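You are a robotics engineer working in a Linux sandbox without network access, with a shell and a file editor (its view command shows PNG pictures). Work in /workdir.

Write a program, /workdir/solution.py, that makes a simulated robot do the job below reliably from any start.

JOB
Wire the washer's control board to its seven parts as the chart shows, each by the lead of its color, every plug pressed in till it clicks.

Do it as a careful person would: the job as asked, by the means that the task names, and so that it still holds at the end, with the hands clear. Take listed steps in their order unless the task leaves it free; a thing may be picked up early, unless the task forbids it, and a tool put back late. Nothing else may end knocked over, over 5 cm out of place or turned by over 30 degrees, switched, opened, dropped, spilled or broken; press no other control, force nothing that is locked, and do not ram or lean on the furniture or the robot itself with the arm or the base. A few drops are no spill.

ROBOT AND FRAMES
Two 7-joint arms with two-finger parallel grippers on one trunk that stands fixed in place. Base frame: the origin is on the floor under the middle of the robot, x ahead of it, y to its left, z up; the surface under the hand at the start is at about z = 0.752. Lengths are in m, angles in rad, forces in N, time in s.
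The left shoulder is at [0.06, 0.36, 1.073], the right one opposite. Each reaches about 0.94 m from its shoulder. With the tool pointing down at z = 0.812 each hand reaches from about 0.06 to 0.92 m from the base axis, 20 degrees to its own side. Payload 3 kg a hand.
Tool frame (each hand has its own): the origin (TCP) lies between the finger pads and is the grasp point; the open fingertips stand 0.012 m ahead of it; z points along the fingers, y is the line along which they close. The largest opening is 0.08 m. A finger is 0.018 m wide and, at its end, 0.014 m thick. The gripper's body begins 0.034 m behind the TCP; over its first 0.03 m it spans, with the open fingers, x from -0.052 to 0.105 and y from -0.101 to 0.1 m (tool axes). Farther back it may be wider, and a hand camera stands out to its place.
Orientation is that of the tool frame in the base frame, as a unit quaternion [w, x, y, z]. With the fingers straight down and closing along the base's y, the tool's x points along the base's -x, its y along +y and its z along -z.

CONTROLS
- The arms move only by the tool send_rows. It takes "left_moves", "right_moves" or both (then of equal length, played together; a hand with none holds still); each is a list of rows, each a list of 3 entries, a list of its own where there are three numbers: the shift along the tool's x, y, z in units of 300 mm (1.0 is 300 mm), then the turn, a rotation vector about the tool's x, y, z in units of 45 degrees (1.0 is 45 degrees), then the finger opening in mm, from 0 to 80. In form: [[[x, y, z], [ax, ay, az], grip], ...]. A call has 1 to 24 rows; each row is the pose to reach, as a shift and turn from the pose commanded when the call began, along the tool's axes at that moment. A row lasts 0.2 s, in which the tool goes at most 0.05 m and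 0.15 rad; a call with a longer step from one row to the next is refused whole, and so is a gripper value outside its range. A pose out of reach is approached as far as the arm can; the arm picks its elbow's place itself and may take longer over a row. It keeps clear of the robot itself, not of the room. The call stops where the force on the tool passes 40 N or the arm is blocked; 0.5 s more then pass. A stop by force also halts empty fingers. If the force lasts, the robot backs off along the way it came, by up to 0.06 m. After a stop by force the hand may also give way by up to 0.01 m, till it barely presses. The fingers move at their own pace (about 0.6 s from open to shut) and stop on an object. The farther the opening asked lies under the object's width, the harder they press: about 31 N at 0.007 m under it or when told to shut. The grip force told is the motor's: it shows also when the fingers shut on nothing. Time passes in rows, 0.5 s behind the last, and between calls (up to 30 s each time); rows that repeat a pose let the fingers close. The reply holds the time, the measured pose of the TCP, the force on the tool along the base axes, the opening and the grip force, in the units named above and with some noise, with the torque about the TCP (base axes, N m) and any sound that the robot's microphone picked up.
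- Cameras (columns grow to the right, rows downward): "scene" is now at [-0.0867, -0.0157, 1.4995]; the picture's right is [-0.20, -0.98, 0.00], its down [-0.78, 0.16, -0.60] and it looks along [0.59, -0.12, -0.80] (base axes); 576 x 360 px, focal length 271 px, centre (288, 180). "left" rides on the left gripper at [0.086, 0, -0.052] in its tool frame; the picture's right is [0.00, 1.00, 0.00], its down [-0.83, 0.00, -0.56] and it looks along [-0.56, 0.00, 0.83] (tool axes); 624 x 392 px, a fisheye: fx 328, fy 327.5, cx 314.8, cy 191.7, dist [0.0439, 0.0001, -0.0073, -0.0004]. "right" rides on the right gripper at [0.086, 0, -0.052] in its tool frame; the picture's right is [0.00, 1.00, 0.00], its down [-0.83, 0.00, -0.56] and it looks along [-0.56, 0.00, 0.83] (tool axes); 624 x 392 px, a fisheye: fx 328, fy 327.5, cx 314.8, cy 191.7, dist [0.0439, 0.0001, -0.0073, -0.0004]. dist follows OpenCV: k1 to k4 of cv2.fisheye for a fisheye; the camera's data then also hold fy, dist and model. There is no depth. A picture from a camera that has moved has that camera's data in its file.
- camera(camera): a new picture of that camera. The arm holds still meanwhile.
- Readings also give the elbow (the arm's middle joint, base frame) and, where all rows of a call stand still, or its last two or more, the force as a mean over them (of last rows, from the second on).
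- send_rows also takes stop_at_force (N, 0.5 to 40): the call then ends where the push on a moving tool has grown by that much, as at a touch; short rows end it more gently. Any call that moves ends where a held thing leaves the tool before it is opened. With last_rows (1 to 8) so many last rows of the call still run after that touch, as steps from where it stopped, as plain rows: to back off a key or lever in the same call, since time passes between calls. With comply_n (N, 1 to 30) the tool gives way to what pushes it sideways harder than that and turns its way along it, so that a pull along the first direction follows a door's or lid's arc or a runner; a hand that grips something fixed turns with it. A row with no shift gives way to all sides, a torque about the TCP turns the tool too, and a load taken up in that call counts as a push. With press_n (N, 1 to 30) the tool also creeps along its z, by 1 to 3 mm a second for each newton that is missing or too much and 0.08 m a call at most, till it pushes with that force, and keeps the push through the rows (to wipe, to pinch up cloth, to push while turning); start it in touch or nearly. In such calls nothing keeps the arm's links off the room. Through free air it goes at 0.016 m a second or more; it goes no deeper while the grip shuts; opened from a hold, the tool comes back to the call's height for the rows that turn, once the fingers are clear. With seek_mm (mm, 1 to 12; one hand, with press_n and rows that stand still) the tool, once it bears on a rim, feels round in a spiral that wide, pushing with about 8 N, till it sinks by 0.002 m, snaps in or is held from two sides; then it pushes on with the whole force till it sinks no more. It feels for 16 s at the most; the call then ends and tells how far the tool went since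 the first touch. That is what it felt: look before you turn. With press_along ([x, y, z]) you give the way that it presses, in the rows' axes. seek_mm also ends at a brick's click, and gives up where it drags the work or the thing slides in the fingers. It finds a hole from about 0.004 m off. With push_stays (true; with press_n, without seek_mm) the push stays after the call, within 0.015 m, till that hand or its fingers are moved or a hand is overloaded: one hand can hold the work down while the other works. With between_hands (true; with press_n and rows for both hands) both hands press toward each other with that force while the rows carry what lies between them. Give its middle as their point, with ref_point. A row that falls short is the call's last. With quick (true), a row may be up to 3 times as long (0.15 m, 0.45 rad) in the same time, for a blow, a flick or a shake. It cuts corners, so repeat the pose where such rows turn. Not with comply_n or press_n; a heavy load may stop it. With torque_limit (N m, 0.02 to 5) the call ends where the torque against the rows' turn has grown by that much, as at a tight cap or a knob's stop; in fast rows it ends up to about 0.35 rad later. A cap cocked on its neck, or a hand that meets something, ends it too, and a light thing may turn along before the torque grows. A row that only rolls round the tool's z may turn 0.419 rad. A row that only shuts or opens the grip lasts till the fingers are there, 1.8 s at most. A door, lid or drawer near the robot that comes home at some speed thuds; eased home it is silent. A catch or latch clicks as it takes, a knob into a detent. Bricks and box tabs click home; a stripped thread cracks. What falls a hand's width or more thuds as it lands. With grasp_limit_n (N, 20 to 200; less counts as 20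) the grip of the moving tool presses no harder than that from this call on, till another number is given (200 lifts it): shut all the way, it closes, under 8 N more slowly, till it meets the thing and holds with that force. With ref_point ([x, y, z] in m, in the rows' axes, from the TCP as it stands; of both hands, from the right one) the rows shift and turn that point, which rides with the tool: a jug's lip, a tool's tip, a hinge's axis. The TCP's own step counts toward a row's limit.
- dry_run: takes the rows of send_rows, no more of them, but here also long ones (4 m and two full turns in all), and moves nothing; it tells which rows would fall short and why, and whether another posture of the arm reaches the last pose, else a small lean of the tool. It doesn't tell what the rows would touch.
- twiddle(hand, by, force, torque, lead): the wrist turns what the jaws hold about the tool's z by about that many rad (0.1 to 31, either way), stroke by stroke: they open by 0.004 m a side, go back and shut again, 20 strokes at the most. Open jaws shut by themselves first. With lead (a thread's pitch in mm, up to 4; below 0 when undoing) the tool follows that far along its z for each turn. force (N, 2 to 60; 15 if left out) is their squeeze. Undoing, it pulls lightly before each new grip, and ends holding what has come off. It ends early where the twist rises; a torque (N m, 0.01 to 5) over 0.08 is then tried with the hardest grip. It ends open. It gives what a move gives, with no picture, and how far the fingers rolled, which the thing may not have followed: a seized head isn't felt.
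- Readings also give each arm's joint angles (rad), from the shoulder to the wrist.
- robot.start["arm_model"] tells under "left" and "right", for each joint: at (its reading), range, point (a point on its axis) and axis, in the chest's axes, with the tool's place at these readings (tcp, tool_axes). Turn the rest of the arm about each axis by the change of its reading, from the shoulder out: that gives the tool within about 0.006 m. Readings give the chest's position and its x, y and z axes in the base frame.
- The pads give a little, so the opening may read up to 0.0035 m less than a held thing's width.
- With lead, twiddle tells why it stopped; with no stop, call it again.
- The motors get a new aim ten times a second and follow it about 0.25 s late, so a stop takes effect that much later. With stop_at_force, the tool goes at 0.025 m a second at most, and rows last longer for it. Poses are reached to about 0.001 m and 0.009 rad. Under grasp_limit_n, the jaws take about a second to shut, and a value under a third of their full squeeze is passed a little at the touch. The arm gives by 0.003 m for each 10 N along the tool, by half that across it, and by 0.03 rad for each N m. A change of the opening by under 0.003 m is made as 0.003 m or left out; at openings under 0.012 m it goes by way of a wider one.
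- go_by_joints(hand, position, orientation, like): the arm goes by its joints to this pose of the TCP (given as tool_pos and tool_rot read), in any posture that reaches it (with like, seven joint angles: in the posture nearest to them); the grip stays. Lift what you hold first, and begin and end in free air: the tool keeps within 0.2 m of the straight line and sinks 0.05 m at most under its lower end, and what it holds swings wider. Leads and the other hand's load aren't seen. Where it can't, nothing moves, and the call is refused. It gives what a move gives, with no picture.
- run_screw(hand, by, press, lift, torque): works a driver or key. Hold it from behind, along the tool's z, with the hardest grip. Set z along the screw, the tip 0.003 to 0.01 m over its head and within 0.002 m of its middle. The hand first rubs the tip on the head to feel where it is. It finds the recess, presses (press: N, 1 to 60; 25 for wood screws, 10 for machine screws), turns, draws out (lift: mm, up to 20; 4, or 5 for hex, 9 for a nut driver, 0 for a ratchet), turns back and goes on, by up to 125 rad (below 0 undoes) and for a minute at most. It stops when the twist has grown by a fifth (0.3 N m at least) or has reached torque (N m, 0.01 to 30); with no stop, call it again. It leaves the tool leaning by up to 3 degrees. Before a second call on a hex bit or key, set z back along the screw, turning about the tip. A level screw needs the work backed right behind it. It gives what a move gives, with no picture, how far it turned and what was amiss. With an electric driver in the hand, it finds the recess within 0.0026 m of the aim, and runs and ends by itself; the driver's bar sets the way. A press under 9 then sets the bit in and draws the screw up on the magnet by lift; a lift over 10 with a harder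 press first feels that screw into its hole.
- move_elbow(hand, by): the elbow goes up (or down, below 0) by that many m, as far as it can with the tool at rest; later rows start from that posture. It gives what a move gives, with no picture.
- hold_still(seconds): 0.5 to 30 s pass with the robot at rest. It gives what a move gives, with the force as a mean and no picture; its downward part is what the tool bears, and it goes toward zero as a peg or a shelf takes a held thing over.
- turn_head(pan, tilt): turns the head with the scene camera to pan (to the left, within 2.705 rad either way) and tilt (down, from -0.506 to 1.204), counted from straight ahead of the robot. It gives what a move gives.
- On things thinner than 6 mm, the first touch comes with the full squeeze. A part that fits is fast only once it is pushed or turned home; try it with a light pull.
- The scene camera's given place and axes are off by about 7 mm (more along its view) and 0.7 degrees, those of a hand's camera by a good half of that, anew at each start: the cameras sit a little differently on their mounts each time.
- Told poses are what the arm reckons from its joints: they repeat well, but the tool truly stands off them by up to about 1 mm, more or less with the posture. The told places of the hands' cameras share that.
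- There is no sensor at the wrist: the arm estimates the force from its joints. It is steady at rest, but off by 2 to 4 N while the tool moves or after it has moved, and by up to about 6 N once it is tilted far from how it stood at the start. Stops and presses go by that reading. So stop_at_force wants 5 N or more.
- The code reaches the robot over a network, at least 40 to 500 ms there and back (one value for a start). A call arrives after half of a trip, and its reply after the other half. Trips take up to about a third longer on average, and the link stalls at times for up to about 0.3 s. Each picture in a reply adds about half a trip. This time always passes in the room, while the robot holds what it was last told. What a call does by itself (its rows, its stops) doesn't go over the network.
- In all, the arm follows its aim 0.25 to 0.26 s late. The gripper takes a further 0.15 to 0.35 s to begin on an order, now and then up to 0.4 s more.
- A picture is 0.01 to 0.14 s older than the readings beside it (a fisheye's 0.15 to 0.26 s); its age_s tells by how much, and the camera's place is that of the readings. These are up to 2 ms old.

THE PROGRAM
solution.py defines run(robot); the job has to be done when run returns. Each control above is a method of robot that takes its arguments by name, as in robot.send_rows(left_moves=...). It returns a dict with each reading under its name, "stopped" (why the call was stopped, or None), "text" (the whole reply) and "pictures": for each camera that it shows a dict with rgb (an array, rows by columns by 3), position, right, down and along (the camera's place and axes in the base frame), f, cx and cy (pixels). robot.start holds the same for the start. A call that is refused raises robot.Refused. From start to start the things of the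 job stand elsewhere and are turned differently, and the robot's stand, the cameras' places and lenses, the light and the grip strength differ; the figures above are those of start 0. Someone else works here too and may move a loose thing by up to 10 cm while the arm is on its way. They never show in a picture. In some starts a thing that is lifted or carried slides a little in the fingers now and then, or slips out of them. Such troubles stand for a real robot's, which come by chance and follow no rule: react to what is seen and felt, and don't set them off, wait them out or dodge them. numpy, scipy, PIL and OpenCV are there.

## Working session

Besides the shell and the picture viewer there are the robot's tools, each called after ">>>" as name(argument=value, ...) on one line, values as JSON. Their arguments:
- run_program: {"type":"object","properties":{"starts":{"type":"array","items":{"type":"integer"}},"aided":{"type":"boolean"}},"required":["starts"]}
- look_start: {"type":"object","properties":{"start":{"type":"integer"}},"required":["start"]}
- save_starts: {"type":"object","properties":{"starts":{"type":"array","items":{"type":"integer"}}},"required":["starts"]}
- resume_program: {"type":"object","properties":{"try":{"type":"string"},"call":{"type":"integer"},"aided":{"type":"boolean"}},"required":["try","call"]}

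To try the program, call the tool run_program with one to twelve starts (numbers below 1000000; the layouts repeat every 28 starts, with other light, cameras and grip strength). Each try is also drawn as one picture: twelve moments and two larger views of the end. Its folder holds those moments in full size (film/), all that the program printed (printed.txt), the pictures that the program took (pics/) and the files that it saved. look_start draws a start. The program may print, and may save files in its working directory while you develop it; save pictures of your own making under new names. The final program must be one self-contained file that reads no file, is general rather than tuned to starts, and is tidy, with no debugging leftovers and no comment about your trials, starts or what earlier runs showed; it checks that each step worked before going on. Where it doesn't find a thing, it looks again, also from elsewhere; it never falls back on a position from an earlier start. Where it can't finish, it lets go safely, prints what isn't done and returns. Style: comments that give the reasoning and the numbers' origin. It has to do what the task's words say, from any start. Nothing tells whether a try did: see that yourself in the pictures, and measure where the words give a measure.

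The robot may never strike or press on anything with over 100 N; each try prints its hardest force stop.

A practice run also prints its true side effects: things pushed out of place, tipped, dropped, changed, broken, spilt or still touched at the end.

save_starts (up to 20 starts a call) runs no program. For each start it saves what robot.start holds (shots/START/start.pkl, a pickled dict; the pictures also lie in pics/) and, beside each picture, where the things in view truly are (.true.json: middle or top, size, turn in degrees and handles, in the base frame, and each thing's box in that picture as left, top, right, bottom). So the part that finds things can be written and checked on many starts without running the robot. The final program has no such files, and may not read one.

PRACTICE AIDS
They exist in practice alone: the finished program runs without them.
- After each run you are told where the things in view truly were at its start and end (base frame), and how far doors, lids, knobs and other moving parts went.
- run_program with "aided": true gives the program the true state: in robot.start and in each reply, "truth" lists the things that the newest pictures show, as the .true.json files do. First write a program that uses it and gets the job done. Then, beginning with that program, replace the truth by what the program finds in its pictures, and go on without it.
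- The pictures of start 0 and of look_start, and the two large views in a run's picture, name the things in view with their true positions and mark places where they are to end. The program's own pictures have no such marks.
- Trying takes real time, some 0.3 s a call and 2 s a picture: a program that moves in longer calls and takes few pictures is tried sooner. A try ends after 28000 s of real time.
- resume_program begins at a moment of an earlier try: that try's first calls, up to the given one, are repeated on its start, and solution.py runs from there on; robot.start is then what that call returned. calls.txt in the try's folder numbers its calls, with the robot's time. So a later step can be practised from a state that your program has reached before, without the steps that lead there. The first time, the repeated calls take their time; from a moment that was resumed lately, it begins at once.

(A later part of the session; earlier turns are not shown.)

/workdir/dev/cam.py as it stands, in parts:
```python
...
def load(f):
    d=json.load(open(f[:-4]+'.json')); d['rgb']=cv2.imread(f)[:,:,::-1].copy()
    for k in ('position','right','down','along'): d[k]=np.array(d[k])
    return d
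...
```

View /workdir/v/a.png

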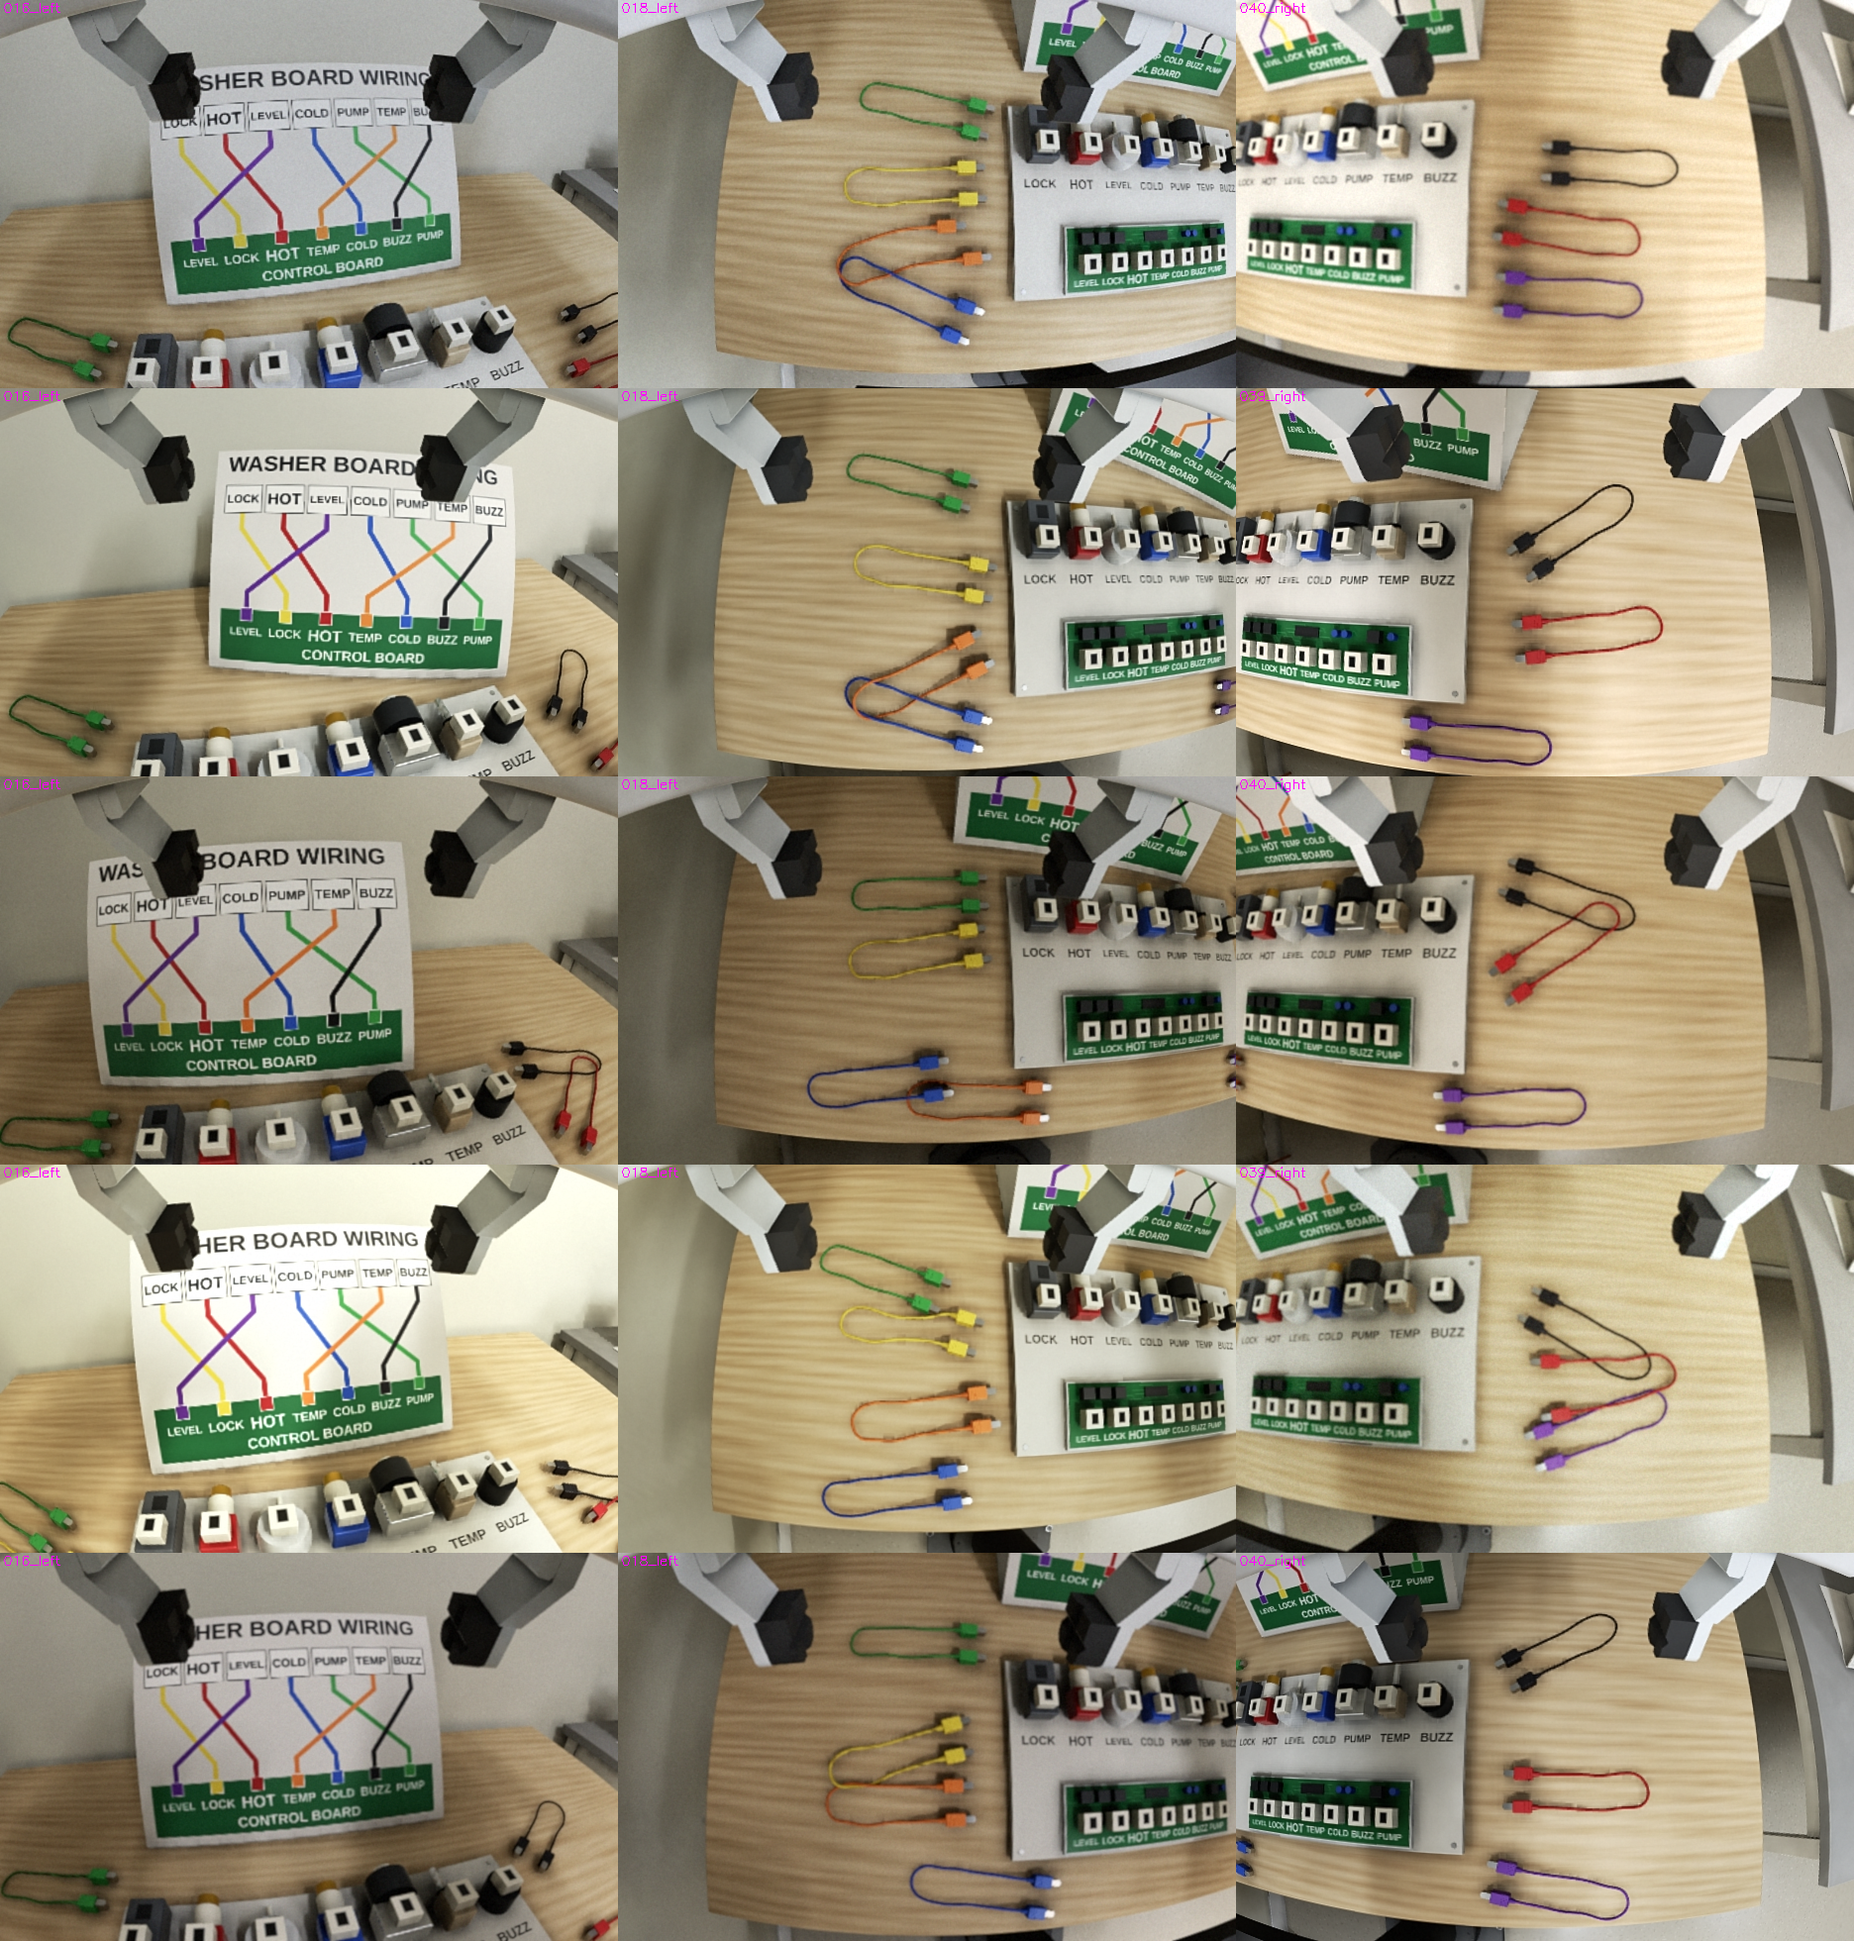

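```bash
cd /workdir; mkdir -p src; cat > src/10_head.py <<'EOF'
"""Wires a washer's control board to its seven parts.

The leads lie flat, the sockets face up, and a hand cannot take a lying plug from behind. So:
one hand takes a plug at a slant; the other holds its metal nose like a vise while the first
takes it anew from behind; the second plug now hangs free and the other hand takes it there.
The first plug goes in, the second is straightened in the same way and goes in too.
"""
import cv2
import numpy as np
from scipy.optimize import least_squares, linear_sum_assignment
from scipy.spatial.transform import Rotation

HANDS = ("left", "right")
OTHER = {"left": "right", "right": "left"}
SIDE = {"left": 1.0, "right": -1.0}
X, Y, Z = np.eye(3)

# The panel, as measured with the hand cameras. Its frame: the origin lies on the table under the
# board's middle socket, x points to the row of parts and y to the left. Sockets 0 to 6 are the
# board's and 7 to 13 the parts', each row from left to right; the places are the holes' mouths.
SOCKETS = np.array([[0.0, 0.042 * (3 - i), 0.039] for i in range(7)]
                   + [[0.155, 0.062 * (3 - i), 0.0586] for i in range(7)])
TABLE_Z = 0.74          # a first value only: the survey measures it from the sockets

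# The plug, measured likewise. Its frame: the origin is the middle of the body's front face,
# z points along the nose and x along the nose's wide side.
BODY, BODY_LENGTH = 0.016, 0.023
NOSE_WIDE, NOSE_NARROW, NOSE_LENGTH = 0.011, 0.008, 0.014


def rad(degrees):
    return np.radians(degrees)


def turn(vector):
    """The rotation matrix of a rotation vector, or of each in an array."""
    return Rotation.from_rotvec(vector).as_matrix()


def turn_vector(matrix):
    return Rotation.from_matrix(matrix).as_rotvec()


def unit(v):
    return v / (np.linalg.norm(v, axis=-1, keepdims=True) + 1e-12)


def attitude(yaw, pitch):
    """Tool axes, by degrees. At (0, 0) the fingers point down and the camera is on the robot's
    side; a positive pitch swings the fingers ahead and the camera down."""
    return turn(rad(yaw) * Z) @ turn(-rad(pitch) * Y) @ np.diag([-1.0, 1.0, -1.0])
EOF
cat > src/20_picture.py <<'EOF'


# ---------------------------------------------------------------------------- pictures

class Picture:
    """A picture with its camera. mount corrects the told place (shift and turn, camera axes);
    white is the colour that this camera gives to grey things."""

    def __init__(self, data, mount=np.zeros(6), white=np.ones(3)):
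        self.data = data
        self.rgb = data["rgb"].astype(np.float32) / white.astype(np.float32)
        self.size = np.array(self.rgb.shape[1::-1])
        u, _, vt = np.linalg.svd(np.stack([data["right"], data["down"], data["along"]], 1))
        self.told = np.array(data["position"]), u @ vt
        self.focal = np.array([data["f"], data.get("fy", data["f"])])
        self.centre = np.array([data["cx"], data["cy"]])
        self.dist = data.get("dist")
        self.set_mount(mount)

    def set_mount(self, mount):
        place, axes = self.told
        self.place, self.axes = place + axes @ mount[:3], axes @ turn(mount[3:])

    def _stretch(self, angle):
        k, a2 = self.dist, angle * angle
        return 1 + a2 * (k[0] + a2 * (k[1] + a2 * (k[2] + a2 * k[3])))

    def project(self, points):
        q = (points - self.place) @ self.axes
        if self.dist is None:
            return self.centre + self.focal * q[..., :2] / np.maximum(q[..., 2:], 1e-3)
        r = np.hypot(q[..., :1], q[..., 1:2]) + 1e-9
        angle = np.minimum(np.arctan2(r, q[..., 2:]), 1.5)
        return self.centre + self.focal * q[..., :2] * (angle * self._stretch(angle) / r)

    def ray(self, pixels):
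        xy = (np.asarray(pixels, float) - self.centre) / self.focal
        r = np.linalg.norm(xy, axis=-1, keepdims=True) + 1e-9
        if self.dist is None:
            angle = np.arctan(r)
        else:
            angle = r
            for _ in range(6):
                angle = r / self._stretch(angle)
        return np.concatenate([xy * np.sin(angle) / r, np.cos(angle)], -1) @ self.axes.T

    def at_height(self, pixels, z):
        d = self.ray(pixels)
        return self.place + d * (z - self.place[2]) / d[..., 2:]

    def shows(self, points, margin=2):
        uv = self.project(points)
        return np.all((uv > margin) & (uv < self.size - 1 - margin), -1)

    def at(self, points, image=None):
        """What the picture (or an image derived from it) shows at these points in space."""
        return sample(self.rgb if image is None else image, self.project(points))


def sample(image, pixels):
    flat = pixels.reshape(-1, 2).astype(np.float32)
    count = len(flat)
    # cv2.remap takes only maps with sides under 32767, so the list is folded into rows.
    flat = np.concatenate([flat, np.zeros((-count % 512, 2), np.float32)]).reshape(-1, 512, 2)
    values = cv2.remap(image, flat, None, cv2.INTER_LINEAR, borderMode=cv2.BORDER_REPLICATE)
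    return values.reshape((-1,) + image.shape[2:])[:count].reshape(pixels.shape[:-1] + image.shape[2:])


def level_grid(xs, ys, z):
    gx, gy = np.meshgrid(xs, ys, indexing="ij")
    return np.stack([gx, gy, np.full_like(gx, z)], -1)


def ramp(value, low, high):
    return np.clip((value - low) / (high - low), 0, 1)


# ---------------------------------------------------------------------------- the panel

class Panel:
    def __init__(self, x, y, z, yaw):
        self.values = np.array([x, y, z, yaw])
        self.origin, self.axes, self.yaw = self.values[:3], turn(yaw * Z), np.degrees(yaw)
        self.sockets = self.world(SOCKETS)

    def world(self, local):
        return self.origin + np.asarray(local, float) @ self.axes.T

    def local(self, points):
        return (points - self.origin) @ self.axes


def find_panel(picture):
    """The panel's rough place, from the pattern of 14 dark holes in white blocks; or None."""
    step = 0.002
    xs, ys = np.arange(0.15, 1.0, step), np.arange(-0.6, 0.6, step)
    holes = []
    for z in SOCKETS[[0, 7], 2]:
        light = np.log(picture.at(level_grid(xs, ys, TABLE_Z + z)).min(-1) + 20)
        smooth = cv2.blur(light, (3, 3))
        rim = np.min([np.roll(smooth, s, (0, 1)) for s in ((0, 4), (0, -4), (4, 0), (-5, 0))], 0)
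        holes.append(cv2.dilate(ramp(rim - cv2.blur(light, (3, 4)), 0, 0.5), np.ones((3, 3))))
    best, panel = 11.0, None            # chance patterns reach 10 holes
    for yaw in rad(np.arange(-40, 41)):
        shifts = np.round(SOCKETS @ turn(yaw * Z).T / step).astype(int)
        score = sum(np.roll(holes[k // 7], -s[:2], (0, 1)) for k, s in enumerate(shifts))
        score = cv2.blur(score, (2, 2))
        i, j = np.unravel_index(score.argmax(), score.shape)
        if score[i, j] > best:
            best, panel = score[i, j], Panel(xs[i], ys[j], TABLE_Z, yaw)
    return panel


def hole_pixel(picture, guess):
    """The pixel of the middle of the hole that lies within 8 mm of guess, or None."""
    span = np.arange(-24, 25) * 0.0004
    patch = level_grid(span, span, 0.0)
    for _ in range(5):
        if not picture.shows(guess + patch[::48, ::48]).all():
            return None
        grey = picture.at(guess + patch).mean(-1)
        dark, light = np.percentile(grey, [5, 75])
        if light < 1.6 * dark + 10:
            return None
        weight = ramp(grey, (dark + 5 * light) / 6 * 0.8 + dark * 0.2, (5 * dark + light) / 6)
        guess = guess + np.average(patch.reshape(-1, 3), 0, weight.ravel())
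    # The hole measures 9 by 12.5 mm; anything dark at the patch's rim is something in the way.
    clear = max(weight[[0, -1]].max(), weight[:, [0, -1]].max()) < 0.4
    return picture.project(guess) if clear and 80 < weight.sum() * 0.16 < 150 else None


def calibrate(views, panel):
    """Fits the panel's place and both cameras' mounts to the holes in all views at once.
    Returns them with the rms miss in pixels; None if too few holes were seen."""
    seen = []
    for hand in HANDS:
        for picture in views[hand]:
            # The mount's error may put the holes 1 cm off, so each view is first matched alone.
            span = np.arange(-10, 11) * 0.002
            shifts = level_grid(span, span, 0.0).reshape(-1, 1, 3)
            light = np.log(cv2.GaussianBlur(picture.rgb.min(-1), (0, 0), 1.5) + 20)
            places = panel.sockets + shifts
            rim = np.min([picture.at(places + d, light) for d in (X * 0.009, X * -0.009, Y * 0.008, Y * -0.008)], 0)
            shift = shifts[np.clip(rim - picture.at(places, light), 0, 1).sum(1).argmax(), 0]
            pixels = {k: hole_pixel(picture, s + shift) for k, s in enumerate(panel.sockets)}
            found = [k for k in pixels if pixels[k] is not None]
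            if len(found) >= 5:
                seen.append((hand, picture, found, np.array([pixels[k] for k in found])))
    if min(sum(s[0] == hand for s in seen) for hand in HANDS) < 3:
        return None

    def misses(x):
        sockets, rows = Panel(*x[:4]).sockets, []
        for hand, picture, found, pixels in seen:
            picture.set_mount(x[4:10] if hand == "left" else x[10:])
            rows.append((picture.project(sockets[found]) - pixels).ravel())
        return np.concatenate(rows)

    fit = least_squares(misses, np.r_[panel.values, np.zeros(12)], x_scale=0.001, loss="soft_l1", f_scale=0.5)
    rms = np.sqrt(np.mean(np.minimum(misses(fit.x) ** 2, 4)))
    return Panel(*fit.x[:4]), {"left": fit.x[4:10], "right": fit.x[10:]}, rms


def white_of(picture, panel):
    """This camera's colour for the grey plate, read on the bare strip between the rows."""
    strip = panel.world(level_grid(np.linspace(0.06, 0.085, 6), np.linspace(-0.15, 0.15, 30), 0.01))
    colour = np.median(picture.at(strip).reshape(-1, 3), 0)
    return colour / colour.mean()
EOF
cat > dev/off.py <<'EOF'
# offline loader of the src modules
import glob,json,sys,time,pickle,os
for f in sorted(glob.glob('/workdir/src/*.py')): exec(compile(open(f).read(),f,'exec'))
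np.set_printoptions(precision=4,suppress=True,linewidth=170)
def raw(f):
    d=json.load(open(f[:-4]+'.json')); d['rgb']=cv2.imread(f)[:,:,::-1].copy(); return d
def survey9(s):
    D=f'runs/009_start{s}/pics/'
    panel=find_panel(Picture(raw(D+'000_scene.png')))
    files={h:sorted(glob.glob(D+f'*_{h}.png'))[1:] for h in HANDS}
    views={h:[Picture(raw(f)) for f in files[h][:5]] for h in HANDS}
    panel,mounts,rms=calibrate(views,panel)
    white={h:white_of(views[h][0],panel) for h in HANDS}
    return panel,mounts,rms,white,{h:[Picture(raw(f),mounts[h],white[h]) for f in files[h]] for h in HANDS}
def truth(s):
    out={}
    for c in ['scene','left','right']:
        for t in json.load(open(f'shots/{s%28}/pics/000_{c}.true.json'))['things']:
            if 'plug' in t['name']: out[tuple(t['centre'])]=t['name'].split()[0]
    return out
S9=[4,7,10,11,14,23,27]
EOF
cat > dev/t5.py <<'EOF'
exec(open('dev/off.py').read())
for s in S9:
    t=time.time();panel,mounts,rms,white,pics=survey9(s)
    print(s,panel.values,round(rms,2),mounts['left'],white['left'],white['right'],round(time.time()-t,1))
    out={}
    for c,n in truth(s).items():
        h='left' if c[1]>0 else 'right'
        for p in pics[h][6:8]:
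            P=np.array(c)+[0,0.007*SIDE[h],0.008]
            col=p.at(P[None])[0]/255; hsv=cv2.cvtColor(col[None,None],cv2.COLOR_RGB2HSV)[0,0]; out.setdefault(n,[]).append(hsv)
    for h in HANDS:
        g=pics[h][6].at(panel.world(level_grid(np.linspace(0,0.2,20),SIDE[h]*np.linspace(0.3,0.5,20),0)))/255
        out['wood'+h]=cv2.cvtColor(g,cv2.COLOR_RGB2HSV).reshape(-1,3)
    print('   ',' '.join(f"{n}:{np.median((np.array(v)[:,0]+30)%360-30):.0f}/{np.median(v,0)[1]:.2f}/{np.median(v,0)[2]:.2f}" for n,v in out.items()))
EOF
python3 dev/t5.py
```

```text
4 [ 0.3548  0.0497  0.7395 -0.0013] 0.22 [ 0.0017  0.0048 -0.006   0.0027  0.0082 -0.0077] [0.9895 1.0006 1.0099] [1.0331 1.0101 0.9568] 1.4
    yellow:54/0.64/0.84 red:-1/0.76/0.61 purple:269/0.63/0.56 blue:225/0.64/0.76 green:128/0.59/0.63 woodleft:38/0.32/0.70 woodright:37/0.28/0.79
7 [ 0.6049 -0.0003  0.7402  0.0034] 0.5 [-0.0003  0.0028 -0.0062  0.0042  0.0023  0.0027] [1.0146 1.0134 0.972 ] [1.034  1.0097 0.9564] 1.4
    yellow:54/0.64/0.83 red:-1/0.74/0.57 purple:267/0.60/0.66 blue:224/0.57/0.78 green:127/0.61/0.56 woodleft:38/0.32/0.68 woodright:38/0.22/0.81
10 [ 0.4056  0.0002  0.7406 -0.0069] 0.48 [ 0.0065  0.0022 -0.0017  0.0021 -0.0048 -0.0045] [1.004  1.0051 0.9908] [0.9954 1.0094 0.9951] 1.2
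    yellow:54/0.63/0.70 red:-1/0.76/0.56 purple:266/0.59/0.60 blue:221/0.48/0.68 green:128/0.61/0.50 woodleft:39/0.33/0.52 woodright:38/0.22/0.78
11 [ 0.555  -0.1008  0.7399  0.0048] 0.28 [ 0.0036  0.0045 -0.007   0.0025  0.002  -0.0016] [1.0644 1.0255 0.9101] [1.0706 1.0209 0.9085] 1.2
    yellow:53/0.70/0.66 red:-1/0.78/0.60 purple:266/0.53/0.64 blue:227/0.74/0.60 green:127/0.62/0.41 woodleft:35/0.34/0.48 woodright:39/0.26/0.70
14 [ 0.4048 -0.1003  0.7402 -0.0016] 0.41 [ 0.0029  0.0002 -0.0034 -0.0041 -0.     -0.0021] [1.041  1.0278 0.9312] [1.0387 1.0298 0.9315] 1.7
    yellow:56/0.60/0.89 red:-2/0.65/0.76 purple:268/0.51/0.79 blue:225/0.61/0.84 green:126/0.58/0.66 woodleft:41/0.29/0.74 woodright:39/0.19/0.79
23 [ 0.4053 -0.0498  0.7397  0.004 ] 0.25 [ 0.0046  0.0043  0.006  -0.0054  0.0034 -0.0054] [1.029  1.0022 0.9688] [1.0082 1.0145 0.9773] 1.2
    yellow:52/0.69/0.76 red:-3/0.75/0.63 purple:267/0.59/0.61 blue:226/0.53/0.75 green:127/0.62/0.47 woodleft:35/0.36/0.54 woodright:36/0.25/0.76
27 [ 0.4058 -0.15    0.739   0.0083] 0.36 [-0.0014 -0.0018  0.0049  0.0006  0.0025 -0.0056] [1.0399 1.0043 0.9558] [1.0186 1.0098 0.9716] 1.1
    yellow:55/0.62/0.78 red:-2/0.74/0.68 purple:268/0.59/0.72 blue:225/0.65/0.74 green:129/0.60/0.55 woodleft:37/0.29/0.59 woodright:37/0.25/0.70
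```

```bash
cd /workdir && ls -la . src dev runs && cat src/10_head.py src/20_picture.py
```

```text
.:
total 48
drwxr-xr-x  9 agent agent 4096 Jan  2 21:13 .
drwxr-xr-x 22 root  root  4096 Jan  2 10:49 ..
drwxr-xr-x  2 agent agent 4096 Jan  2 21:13 dev
drwxr-xr-x  2 agent agent 4096 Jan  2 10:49 pics
drwxr-xr-x 16 agent agent 4096 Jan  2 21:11 runs
drwxr-xr-x 30 agent agent 4096 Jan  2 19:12 shots
-rw-r--r--  1 agent agent 6649 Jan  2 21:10 solution.py
drwxr-xr-x  2 agent agent 4096 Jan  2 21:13 src
drwxr-xr-x  3 agent agent 4096 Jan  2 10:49 start0
drwxr-xr-x  2 agent agent 4096 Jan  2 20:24 v

dev:
total 68
drwxr-xr-x 2 agent agent 4096 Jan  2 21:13 .
drwxr-xr-x 9 agent agent 4096 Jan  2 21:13 ..
-rw-r--r-- 1 agent agent 3011 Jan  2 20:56 base.py
-rw-r--r-- 1 agent agent  248 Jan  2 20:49 cal0.npy
-rw-r--r-- 1 agent agent 1703 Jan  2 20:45 cam.py
-rw-r--r-- 1 agent agent  848 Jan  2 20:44 e1.py
-rw-r--r-- 1 agent agent 1095 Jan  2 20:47 e2.py
-rw-r--r-- 1 agent agent 1634 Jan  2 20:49 e3.py
-rw-r--r-- 1 agent agent 2474 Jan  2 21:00 e4.py
-rw-r--r-- 1 agent agent 1009 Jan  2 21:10 e5.py
-rw-r--r-- 1 agent agent  693 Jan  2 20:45 mont.py
-rw-r--r-- 1 agent agent 1038 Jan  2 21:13 off.py
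-rw-r--r-- 1 agent agent 1565 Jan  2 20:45 t1.py
-rw-r--r-- 1 agent agent 2017 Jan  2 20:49 t2.py
-rw-r--r-- 1 agent agent  816 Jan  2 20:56 t3.py
-rw-r--r-- 1 agent agent 1273 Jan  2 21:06 t4.py
-rw-r--r-- 1 agent agent  852 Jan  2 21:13 t5.py

runs:
total 64
drwxr-xr-x 16 agent agent 4096 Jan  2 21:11 .
drwxr-xr-x  9 agent agent 4096 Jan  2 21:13 ..
drwxr-xr-x  3 agent agent 4096 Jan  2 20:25 003_start11
drwxr-xr-x  4 agent agent 4096 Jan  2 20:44 004_start0
drwxr-xr-x  4 agent agent 4096 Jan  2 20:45 005_start0
drwxr-xr-x  4 agent agent 4096 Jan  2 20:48 006_start0
drwxr-xr-x  4 agent agent 4096 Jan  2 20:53 007_start0
drwxr-xr-x  4 agent agent 4096 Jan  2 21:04 008_start0
drwxr-xr-x  4 agent agent 4096 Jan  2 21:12 009_start10
drwxr-xr-x  4 agent agent 4096 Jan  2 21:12 009_start11
drwxr-xr-x  4 agent agent 4096 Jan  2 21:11 009_start14
drwxr-xr-x  4 agent agent 4096 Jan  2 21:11 009_start22
drwxr-xr-x  4 agent agent 4096 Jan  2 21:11 009_start23
drwxr-xr-x  4 agent agent 4096 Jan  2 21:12 009_start27
drwxr-xr-x  4 agent agent 4096 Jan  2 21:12 009_start4
drwxr-xr-x  4 agent agent 4096 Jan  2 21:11 009_start7

src:
total 20
drwxr-xr-x 2 agent agent 4096 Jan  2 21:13 .
drwxr-xr-x 9 agent agent 4096 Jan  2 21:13 ..
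-rw-r--r-- 1 agent agent 2098 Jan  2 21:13 10_head.py
-rw-r--r-- 1 agent agent 7667 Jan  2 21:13 20_picture.py
"""Wires a washer's control board to its seven parts.

The leads lie flat, the sockets face up, and a hand cannot take a lying plug from behind. So:
one hand takes a plug at a slant; the other holds its metal nose like a vise while the first
takes it anew from behind; the second plug now hangs free and the other hand takes it there.
The first plug goes in, the second is straightened in the same way and goes in too.
"""
import cv2
import numpy as np
from scipy.optimize import least_squares, linear_sum_assignment
from scipy.spatial.transform import Rotation

HANDS = ("left", "right")
OTHER = {"left": "right", "right": "left"}
SIDE = {"left": 1.0, "right": -1.0}
X, Y, Z = np.eye(3)

# The panel, as measured with the hand cameras. Its frame: the origin lies on the table under the
# board's middle socket, x points to the row of parts and y to the left. Sockets 0 to 6 are the
# board's and 7 to 13 the parts', each row from left to right; the places are the holes' mouths.
SOCKETS = np.array([[0.0, 0.042 * (3 - i), 0.039] for i in range(7)]
                   + [[0.155, 0.062 * (3 - i), 0.0586] for i in range(7)])
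TABLE_Z = 0.74          # a first value only: the survey measures it from the sockets

# The plug, measured likewise. Its frame: the origin is the middle of the body's front face,
# z points along the nose and x along the nose's wide side.
BODY, BODY_LENGTH = 0.016, 0.023
NOSE_WIDE, NOSE_NARROW, NOSE_LENGTH = 0.011, 0.008, 0.014


def rad(degrees):
    return np.radians(degrees)


def turn(vector):
    """The rotation matrix of a rotation vector, or of each in an array."""
    return Rotation.from_rotvec(vector).as_matrix()


def turn_vector(matrix):
    return Rotation.from_matrix(matrix).as_rotvec()


def unit(v):
    return v / (np.linalg.norm(v, axis=-1, keepdims=True) + 1e-12)


def attitude(yaw, pitch):
    """Tool axes, by degrees. At (0, 0) the fingers point down and the camera is on the robot's
    side; a positive pitch swings the fingers ahead and the camera down."""
    return turn(rad(yaw) * Z) @ turn(-rad(pitch) * Y) @ np.diag([-1.0, 1.0, -1.0])


# ---------------------------------------------------------------------------- pictures

class Picture:
    """A picture with its camera. mount corrects the told place (shift and turn, camera axes);
    white is the colour that this camera gives to grey things."""

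    def __init__(self, data, mount=np.zeros(6), white=np.ones(3)):
        self.data = data
        self.rgb = data["rgb"].astype(np.float32) / white.astype(np.float32)
        self.size = np.array(self.rgb.shape[1::-1])
        u, _, vt = np.linalg.svd(np.stack([data["right"], data["down"], data["along"]], 1))
        self.told = np.array(data["position"]), u @ vt
        self.focal = np.array([data["f"], data.get("fy", data["f"])])
        self.centre = np.array([data["cx"], data["cy"]])
        self.dist = data.get("dist")
        self.set_mount(mount)

    def set_mount(self, mount):
        place, axes = self.told
        self.place, self.axes = place + axes @ mount[:3], axes @ turn(mount[3:])

    def _stretch(self, angle):
        k, a2 = self.dist, angle * angle
        return 1 + a2 * (k[0] + a2 * (k[1] + a2 * (k[2] + a2 * k[3])))

    def project(self, points):
        q = (points - self.place) @ self.axes
        if self.dist is None:
            return self.centre + self.focal * q[..., :2] / np.maximum(q[..., 2:], 1e-3)
        r = np.hypot(q[..., :1], q[..., 1:2]) + 1e-9
        angle = np.minimum(np.arctan2(r, q[..., 2:]), 1.5)
        return self.centre + self.focal * q[..., :2] * (angle * self._stretch(angle) / r)

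    def ray(self, pixels):
        xy = (np.asarray(pixels, float) - self.centre) / self.focal
        r = np.linalg.norm(xy, axis=-1, keepdims=True) + 1e-9
        if self.dist is None:
            angle = np.arctan(r)
        else:
            angle = r
            for _ in range(6):
                angle = r / self._stretch(angle)
        return np.concatenate([xy * np.sin(angle) / r, np.cos(angle)], -1) @ self.axes.T

    def at_height(self, pixels, z):
        d = self.ray(pixels)
        return self.place + d * (z - self.place[2]) / d[..., 2:]

    def shows(self, points, margin=2):
        uv = self.project(points)
        return np.all((uv > margin) & (uv < self.size - 1 - margin), -1)

    def at(self, points, image=None):
        """What the picture (or an image derived from it) shows at these points in space."""
        return sample(self.rgb if image is None else image, self.project(points))


def sample(image, pixels):
    flat = pixels.reshape(-1, 2).astype(np.float32)
    count = len(flat)
    # cv2.remap takes only maps with sides under 32767, so the list is folded into rows.
    flat = np.concatenate([flat, np.zeros((-count % 512, 2), np.float32)]).reshape(-1, 512, 2)
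    values = cv2.remap(image, flat, None, cv2.INTER_LINEAR, borderMode=cv2.BORDER_REPLICATE)
    return values.reshape((-1,) + image.shape[2:])[:count].reshape(pixels.shape[:-1] + image.shape[2:])


def level_grid(xs, ys, z):
    gx, gy = np.meshgrid(xs, ys, indexing="ij")
    return np.stack([gx, gy, np.full_like(gx, z)], -1)


def ramp(value, low, high):
    return np.clip((value - low) / (high - low), 0, 1)


# ---------------------------------------------------------------------------- the panel

class Panel:
    def __init__(self, x, y, z, yaw):
        self.values = np.array([x, y, z, yaw])
        self.origin, self.axes, self.yaw = self.values[:3], turn(yaw * Z), np.degrees(yaw)
        self.sockets = self.world(SOCKETS)

    def world(self, local):
        return self.origin + np.asarray(local, float) @ self.axes.T

    def local(self, points):
        return (points - self.origin) @ self.axes


def find_panel(picture):
    """The panel's rough place, from the pattern of 14 dark holes in white blocks; or None."""
    step = 0.002
    xs, ys = np.arange(0.15, 1.0, step), np.arange(-0.6, 0.6, step)
    holes = []
    for z in SOCKETS[[0, 7], 2]:
        light = np.log(picture.at(level_grid(xs, ys, TABLE_Z + z)).min(-1) + 20)
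        smooth = cv2.blur(light, (3, 3))
        rim = np.min([np.roll(smooth, s, (0, 1)) for s in ((0, 4), (0, -4), (4, 0), (-5, 0))], 0)
        holes.append(cv2.dilate(ramp(rim - cv2.blur(light, (3, 4)), 0, 0.5), np.ones((3, 3))))
    best, panel = 11.0, None            # chance patterns reach 10 holes
    for yaw in rad(np.arange(-40, 41)):
        shifts = np.round(SOCKETS @ turn(yaw * Z).T / step).astype(int)
        score = sum(np.roll(holes[k // 7], -s[:2], (0, 1)) for k, s in enumerate(shifts))
        score = cv2.blur(score, (2, 2))
        i, j = np.unravel_index(score.argmax(), score.shape)
        if score[i, j] > best:
            best, panel = score[i, j], Panel(xs[i], ys[j], TABLE_Z, yaw)
    return panel


def hole_pixel(picture, guess):
    """The pixel of the middle of the hole that lies within 8 mm of guess, or None."""
    span = np.arange(-24, 25) * 0.0004
    patch = level_grid(span, span, 0.0)
    for _ in range(5):
        if not picture.shows(guess + patch[::48, ::48]).all():
            return None
        grey = picture.at(guess + patch).mean(-1)
        dark, light = np.percentile(grey, [5, 75])
        if light < 1.6 * dark + 10:
            return None
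        weight = ramp(grey, (dark + 5 * light) / 6 * 0.8 + dark * 0.2, (5 * dark + light) / 6)
        guess = guess + np.average(patch.reshape(-1, 3), 0, weight.ravel())
    # The hole measures 9 by 12.5 mm; anything dark at the patch's rim is something in the way.
    clear = max(weight[[0, -1]].max(), weight[:, [0, -1]].max()) < 0.4
    return picture.project(guess) if clear and 80 < weight.sum() * 0.16 < 150 else None


def calibrate(views, panel):
    """Fits the panel's place and both cameras' mounts to the holes in all views at once.
    Returns them with the rms miss in pixels; None if too few holes were seen."""
    seen = []
    for hand in HANDS:
        for picture in views[hand]:
            # The mount's error may put the holes 1 cm off, so each view is first matched alone.
            span = np.arange(-10, 11) * 0.002
            shifts = level_grid(span, span, 0.0).reshape(-1, 1, 3)
            light = np.log(cv2.GaussianBlur(picture.rgb.min(-1), (0, 0), 1.5) + 20)
            places = panel.sockets + shifts
            rim = np.min([picture.at(places + d, light) for d in (X * 0.009, X * -0.009, Y * 0.008, Y * -0.008)], 0)
            shift = shifts[np.clip(rim - picture.at(places, light), 0, 1).sum(1).argmax(), 0]
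            pixels = {k: hole_pixel(picture, s + shift) for k, s in enumerate(panel.sockets)}
            found = [k for k in pixels if pixels[k] is not None]
            if len(found) >= 5:
                seen.append((hand, picture, found, np.array([pixels[k] for k in found])))
    if min(sum(s[0] == hand for s in seen) for hand in HANDS) < 3:
        return None

    def misses(x):
        sockets, rows = Panel(*x[:4]).sockets, []
        for hand, picture, found, pixels in seen:
            picture.set_mount(x[4:10] if hand == "left" else x[10:])
            rows.append((picture.project(sockets[found]) - pixels).ravel())
        return np.concatenate(rows)

    fit = least_squares(misses, np.r_[panel.values, np.zeros(12)], x_scale=0.001, loss="soft_l1", f_scale=0.5)
    rms = np.sqrt(np.mean(np.minimum(misses(fit.x) ** 2, 4)))
    return Panel(*fit.x[:4]), {"left": fit.x[4:10], "right": fit.x[10:]}, rms


def white_of(picture, panel):
    """This camera's colour for the grey plate, read on the bare strip between the rows."""
    strip = panel.world(level_grid(np.linspace(0.06, 0.085, 6), np.linspace(-0.15, 0.15, 30), 0.01))
    colour = np.median(picture.at(strip).reshape(-1, 3), 0)
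    return colour / colour.mean()
```

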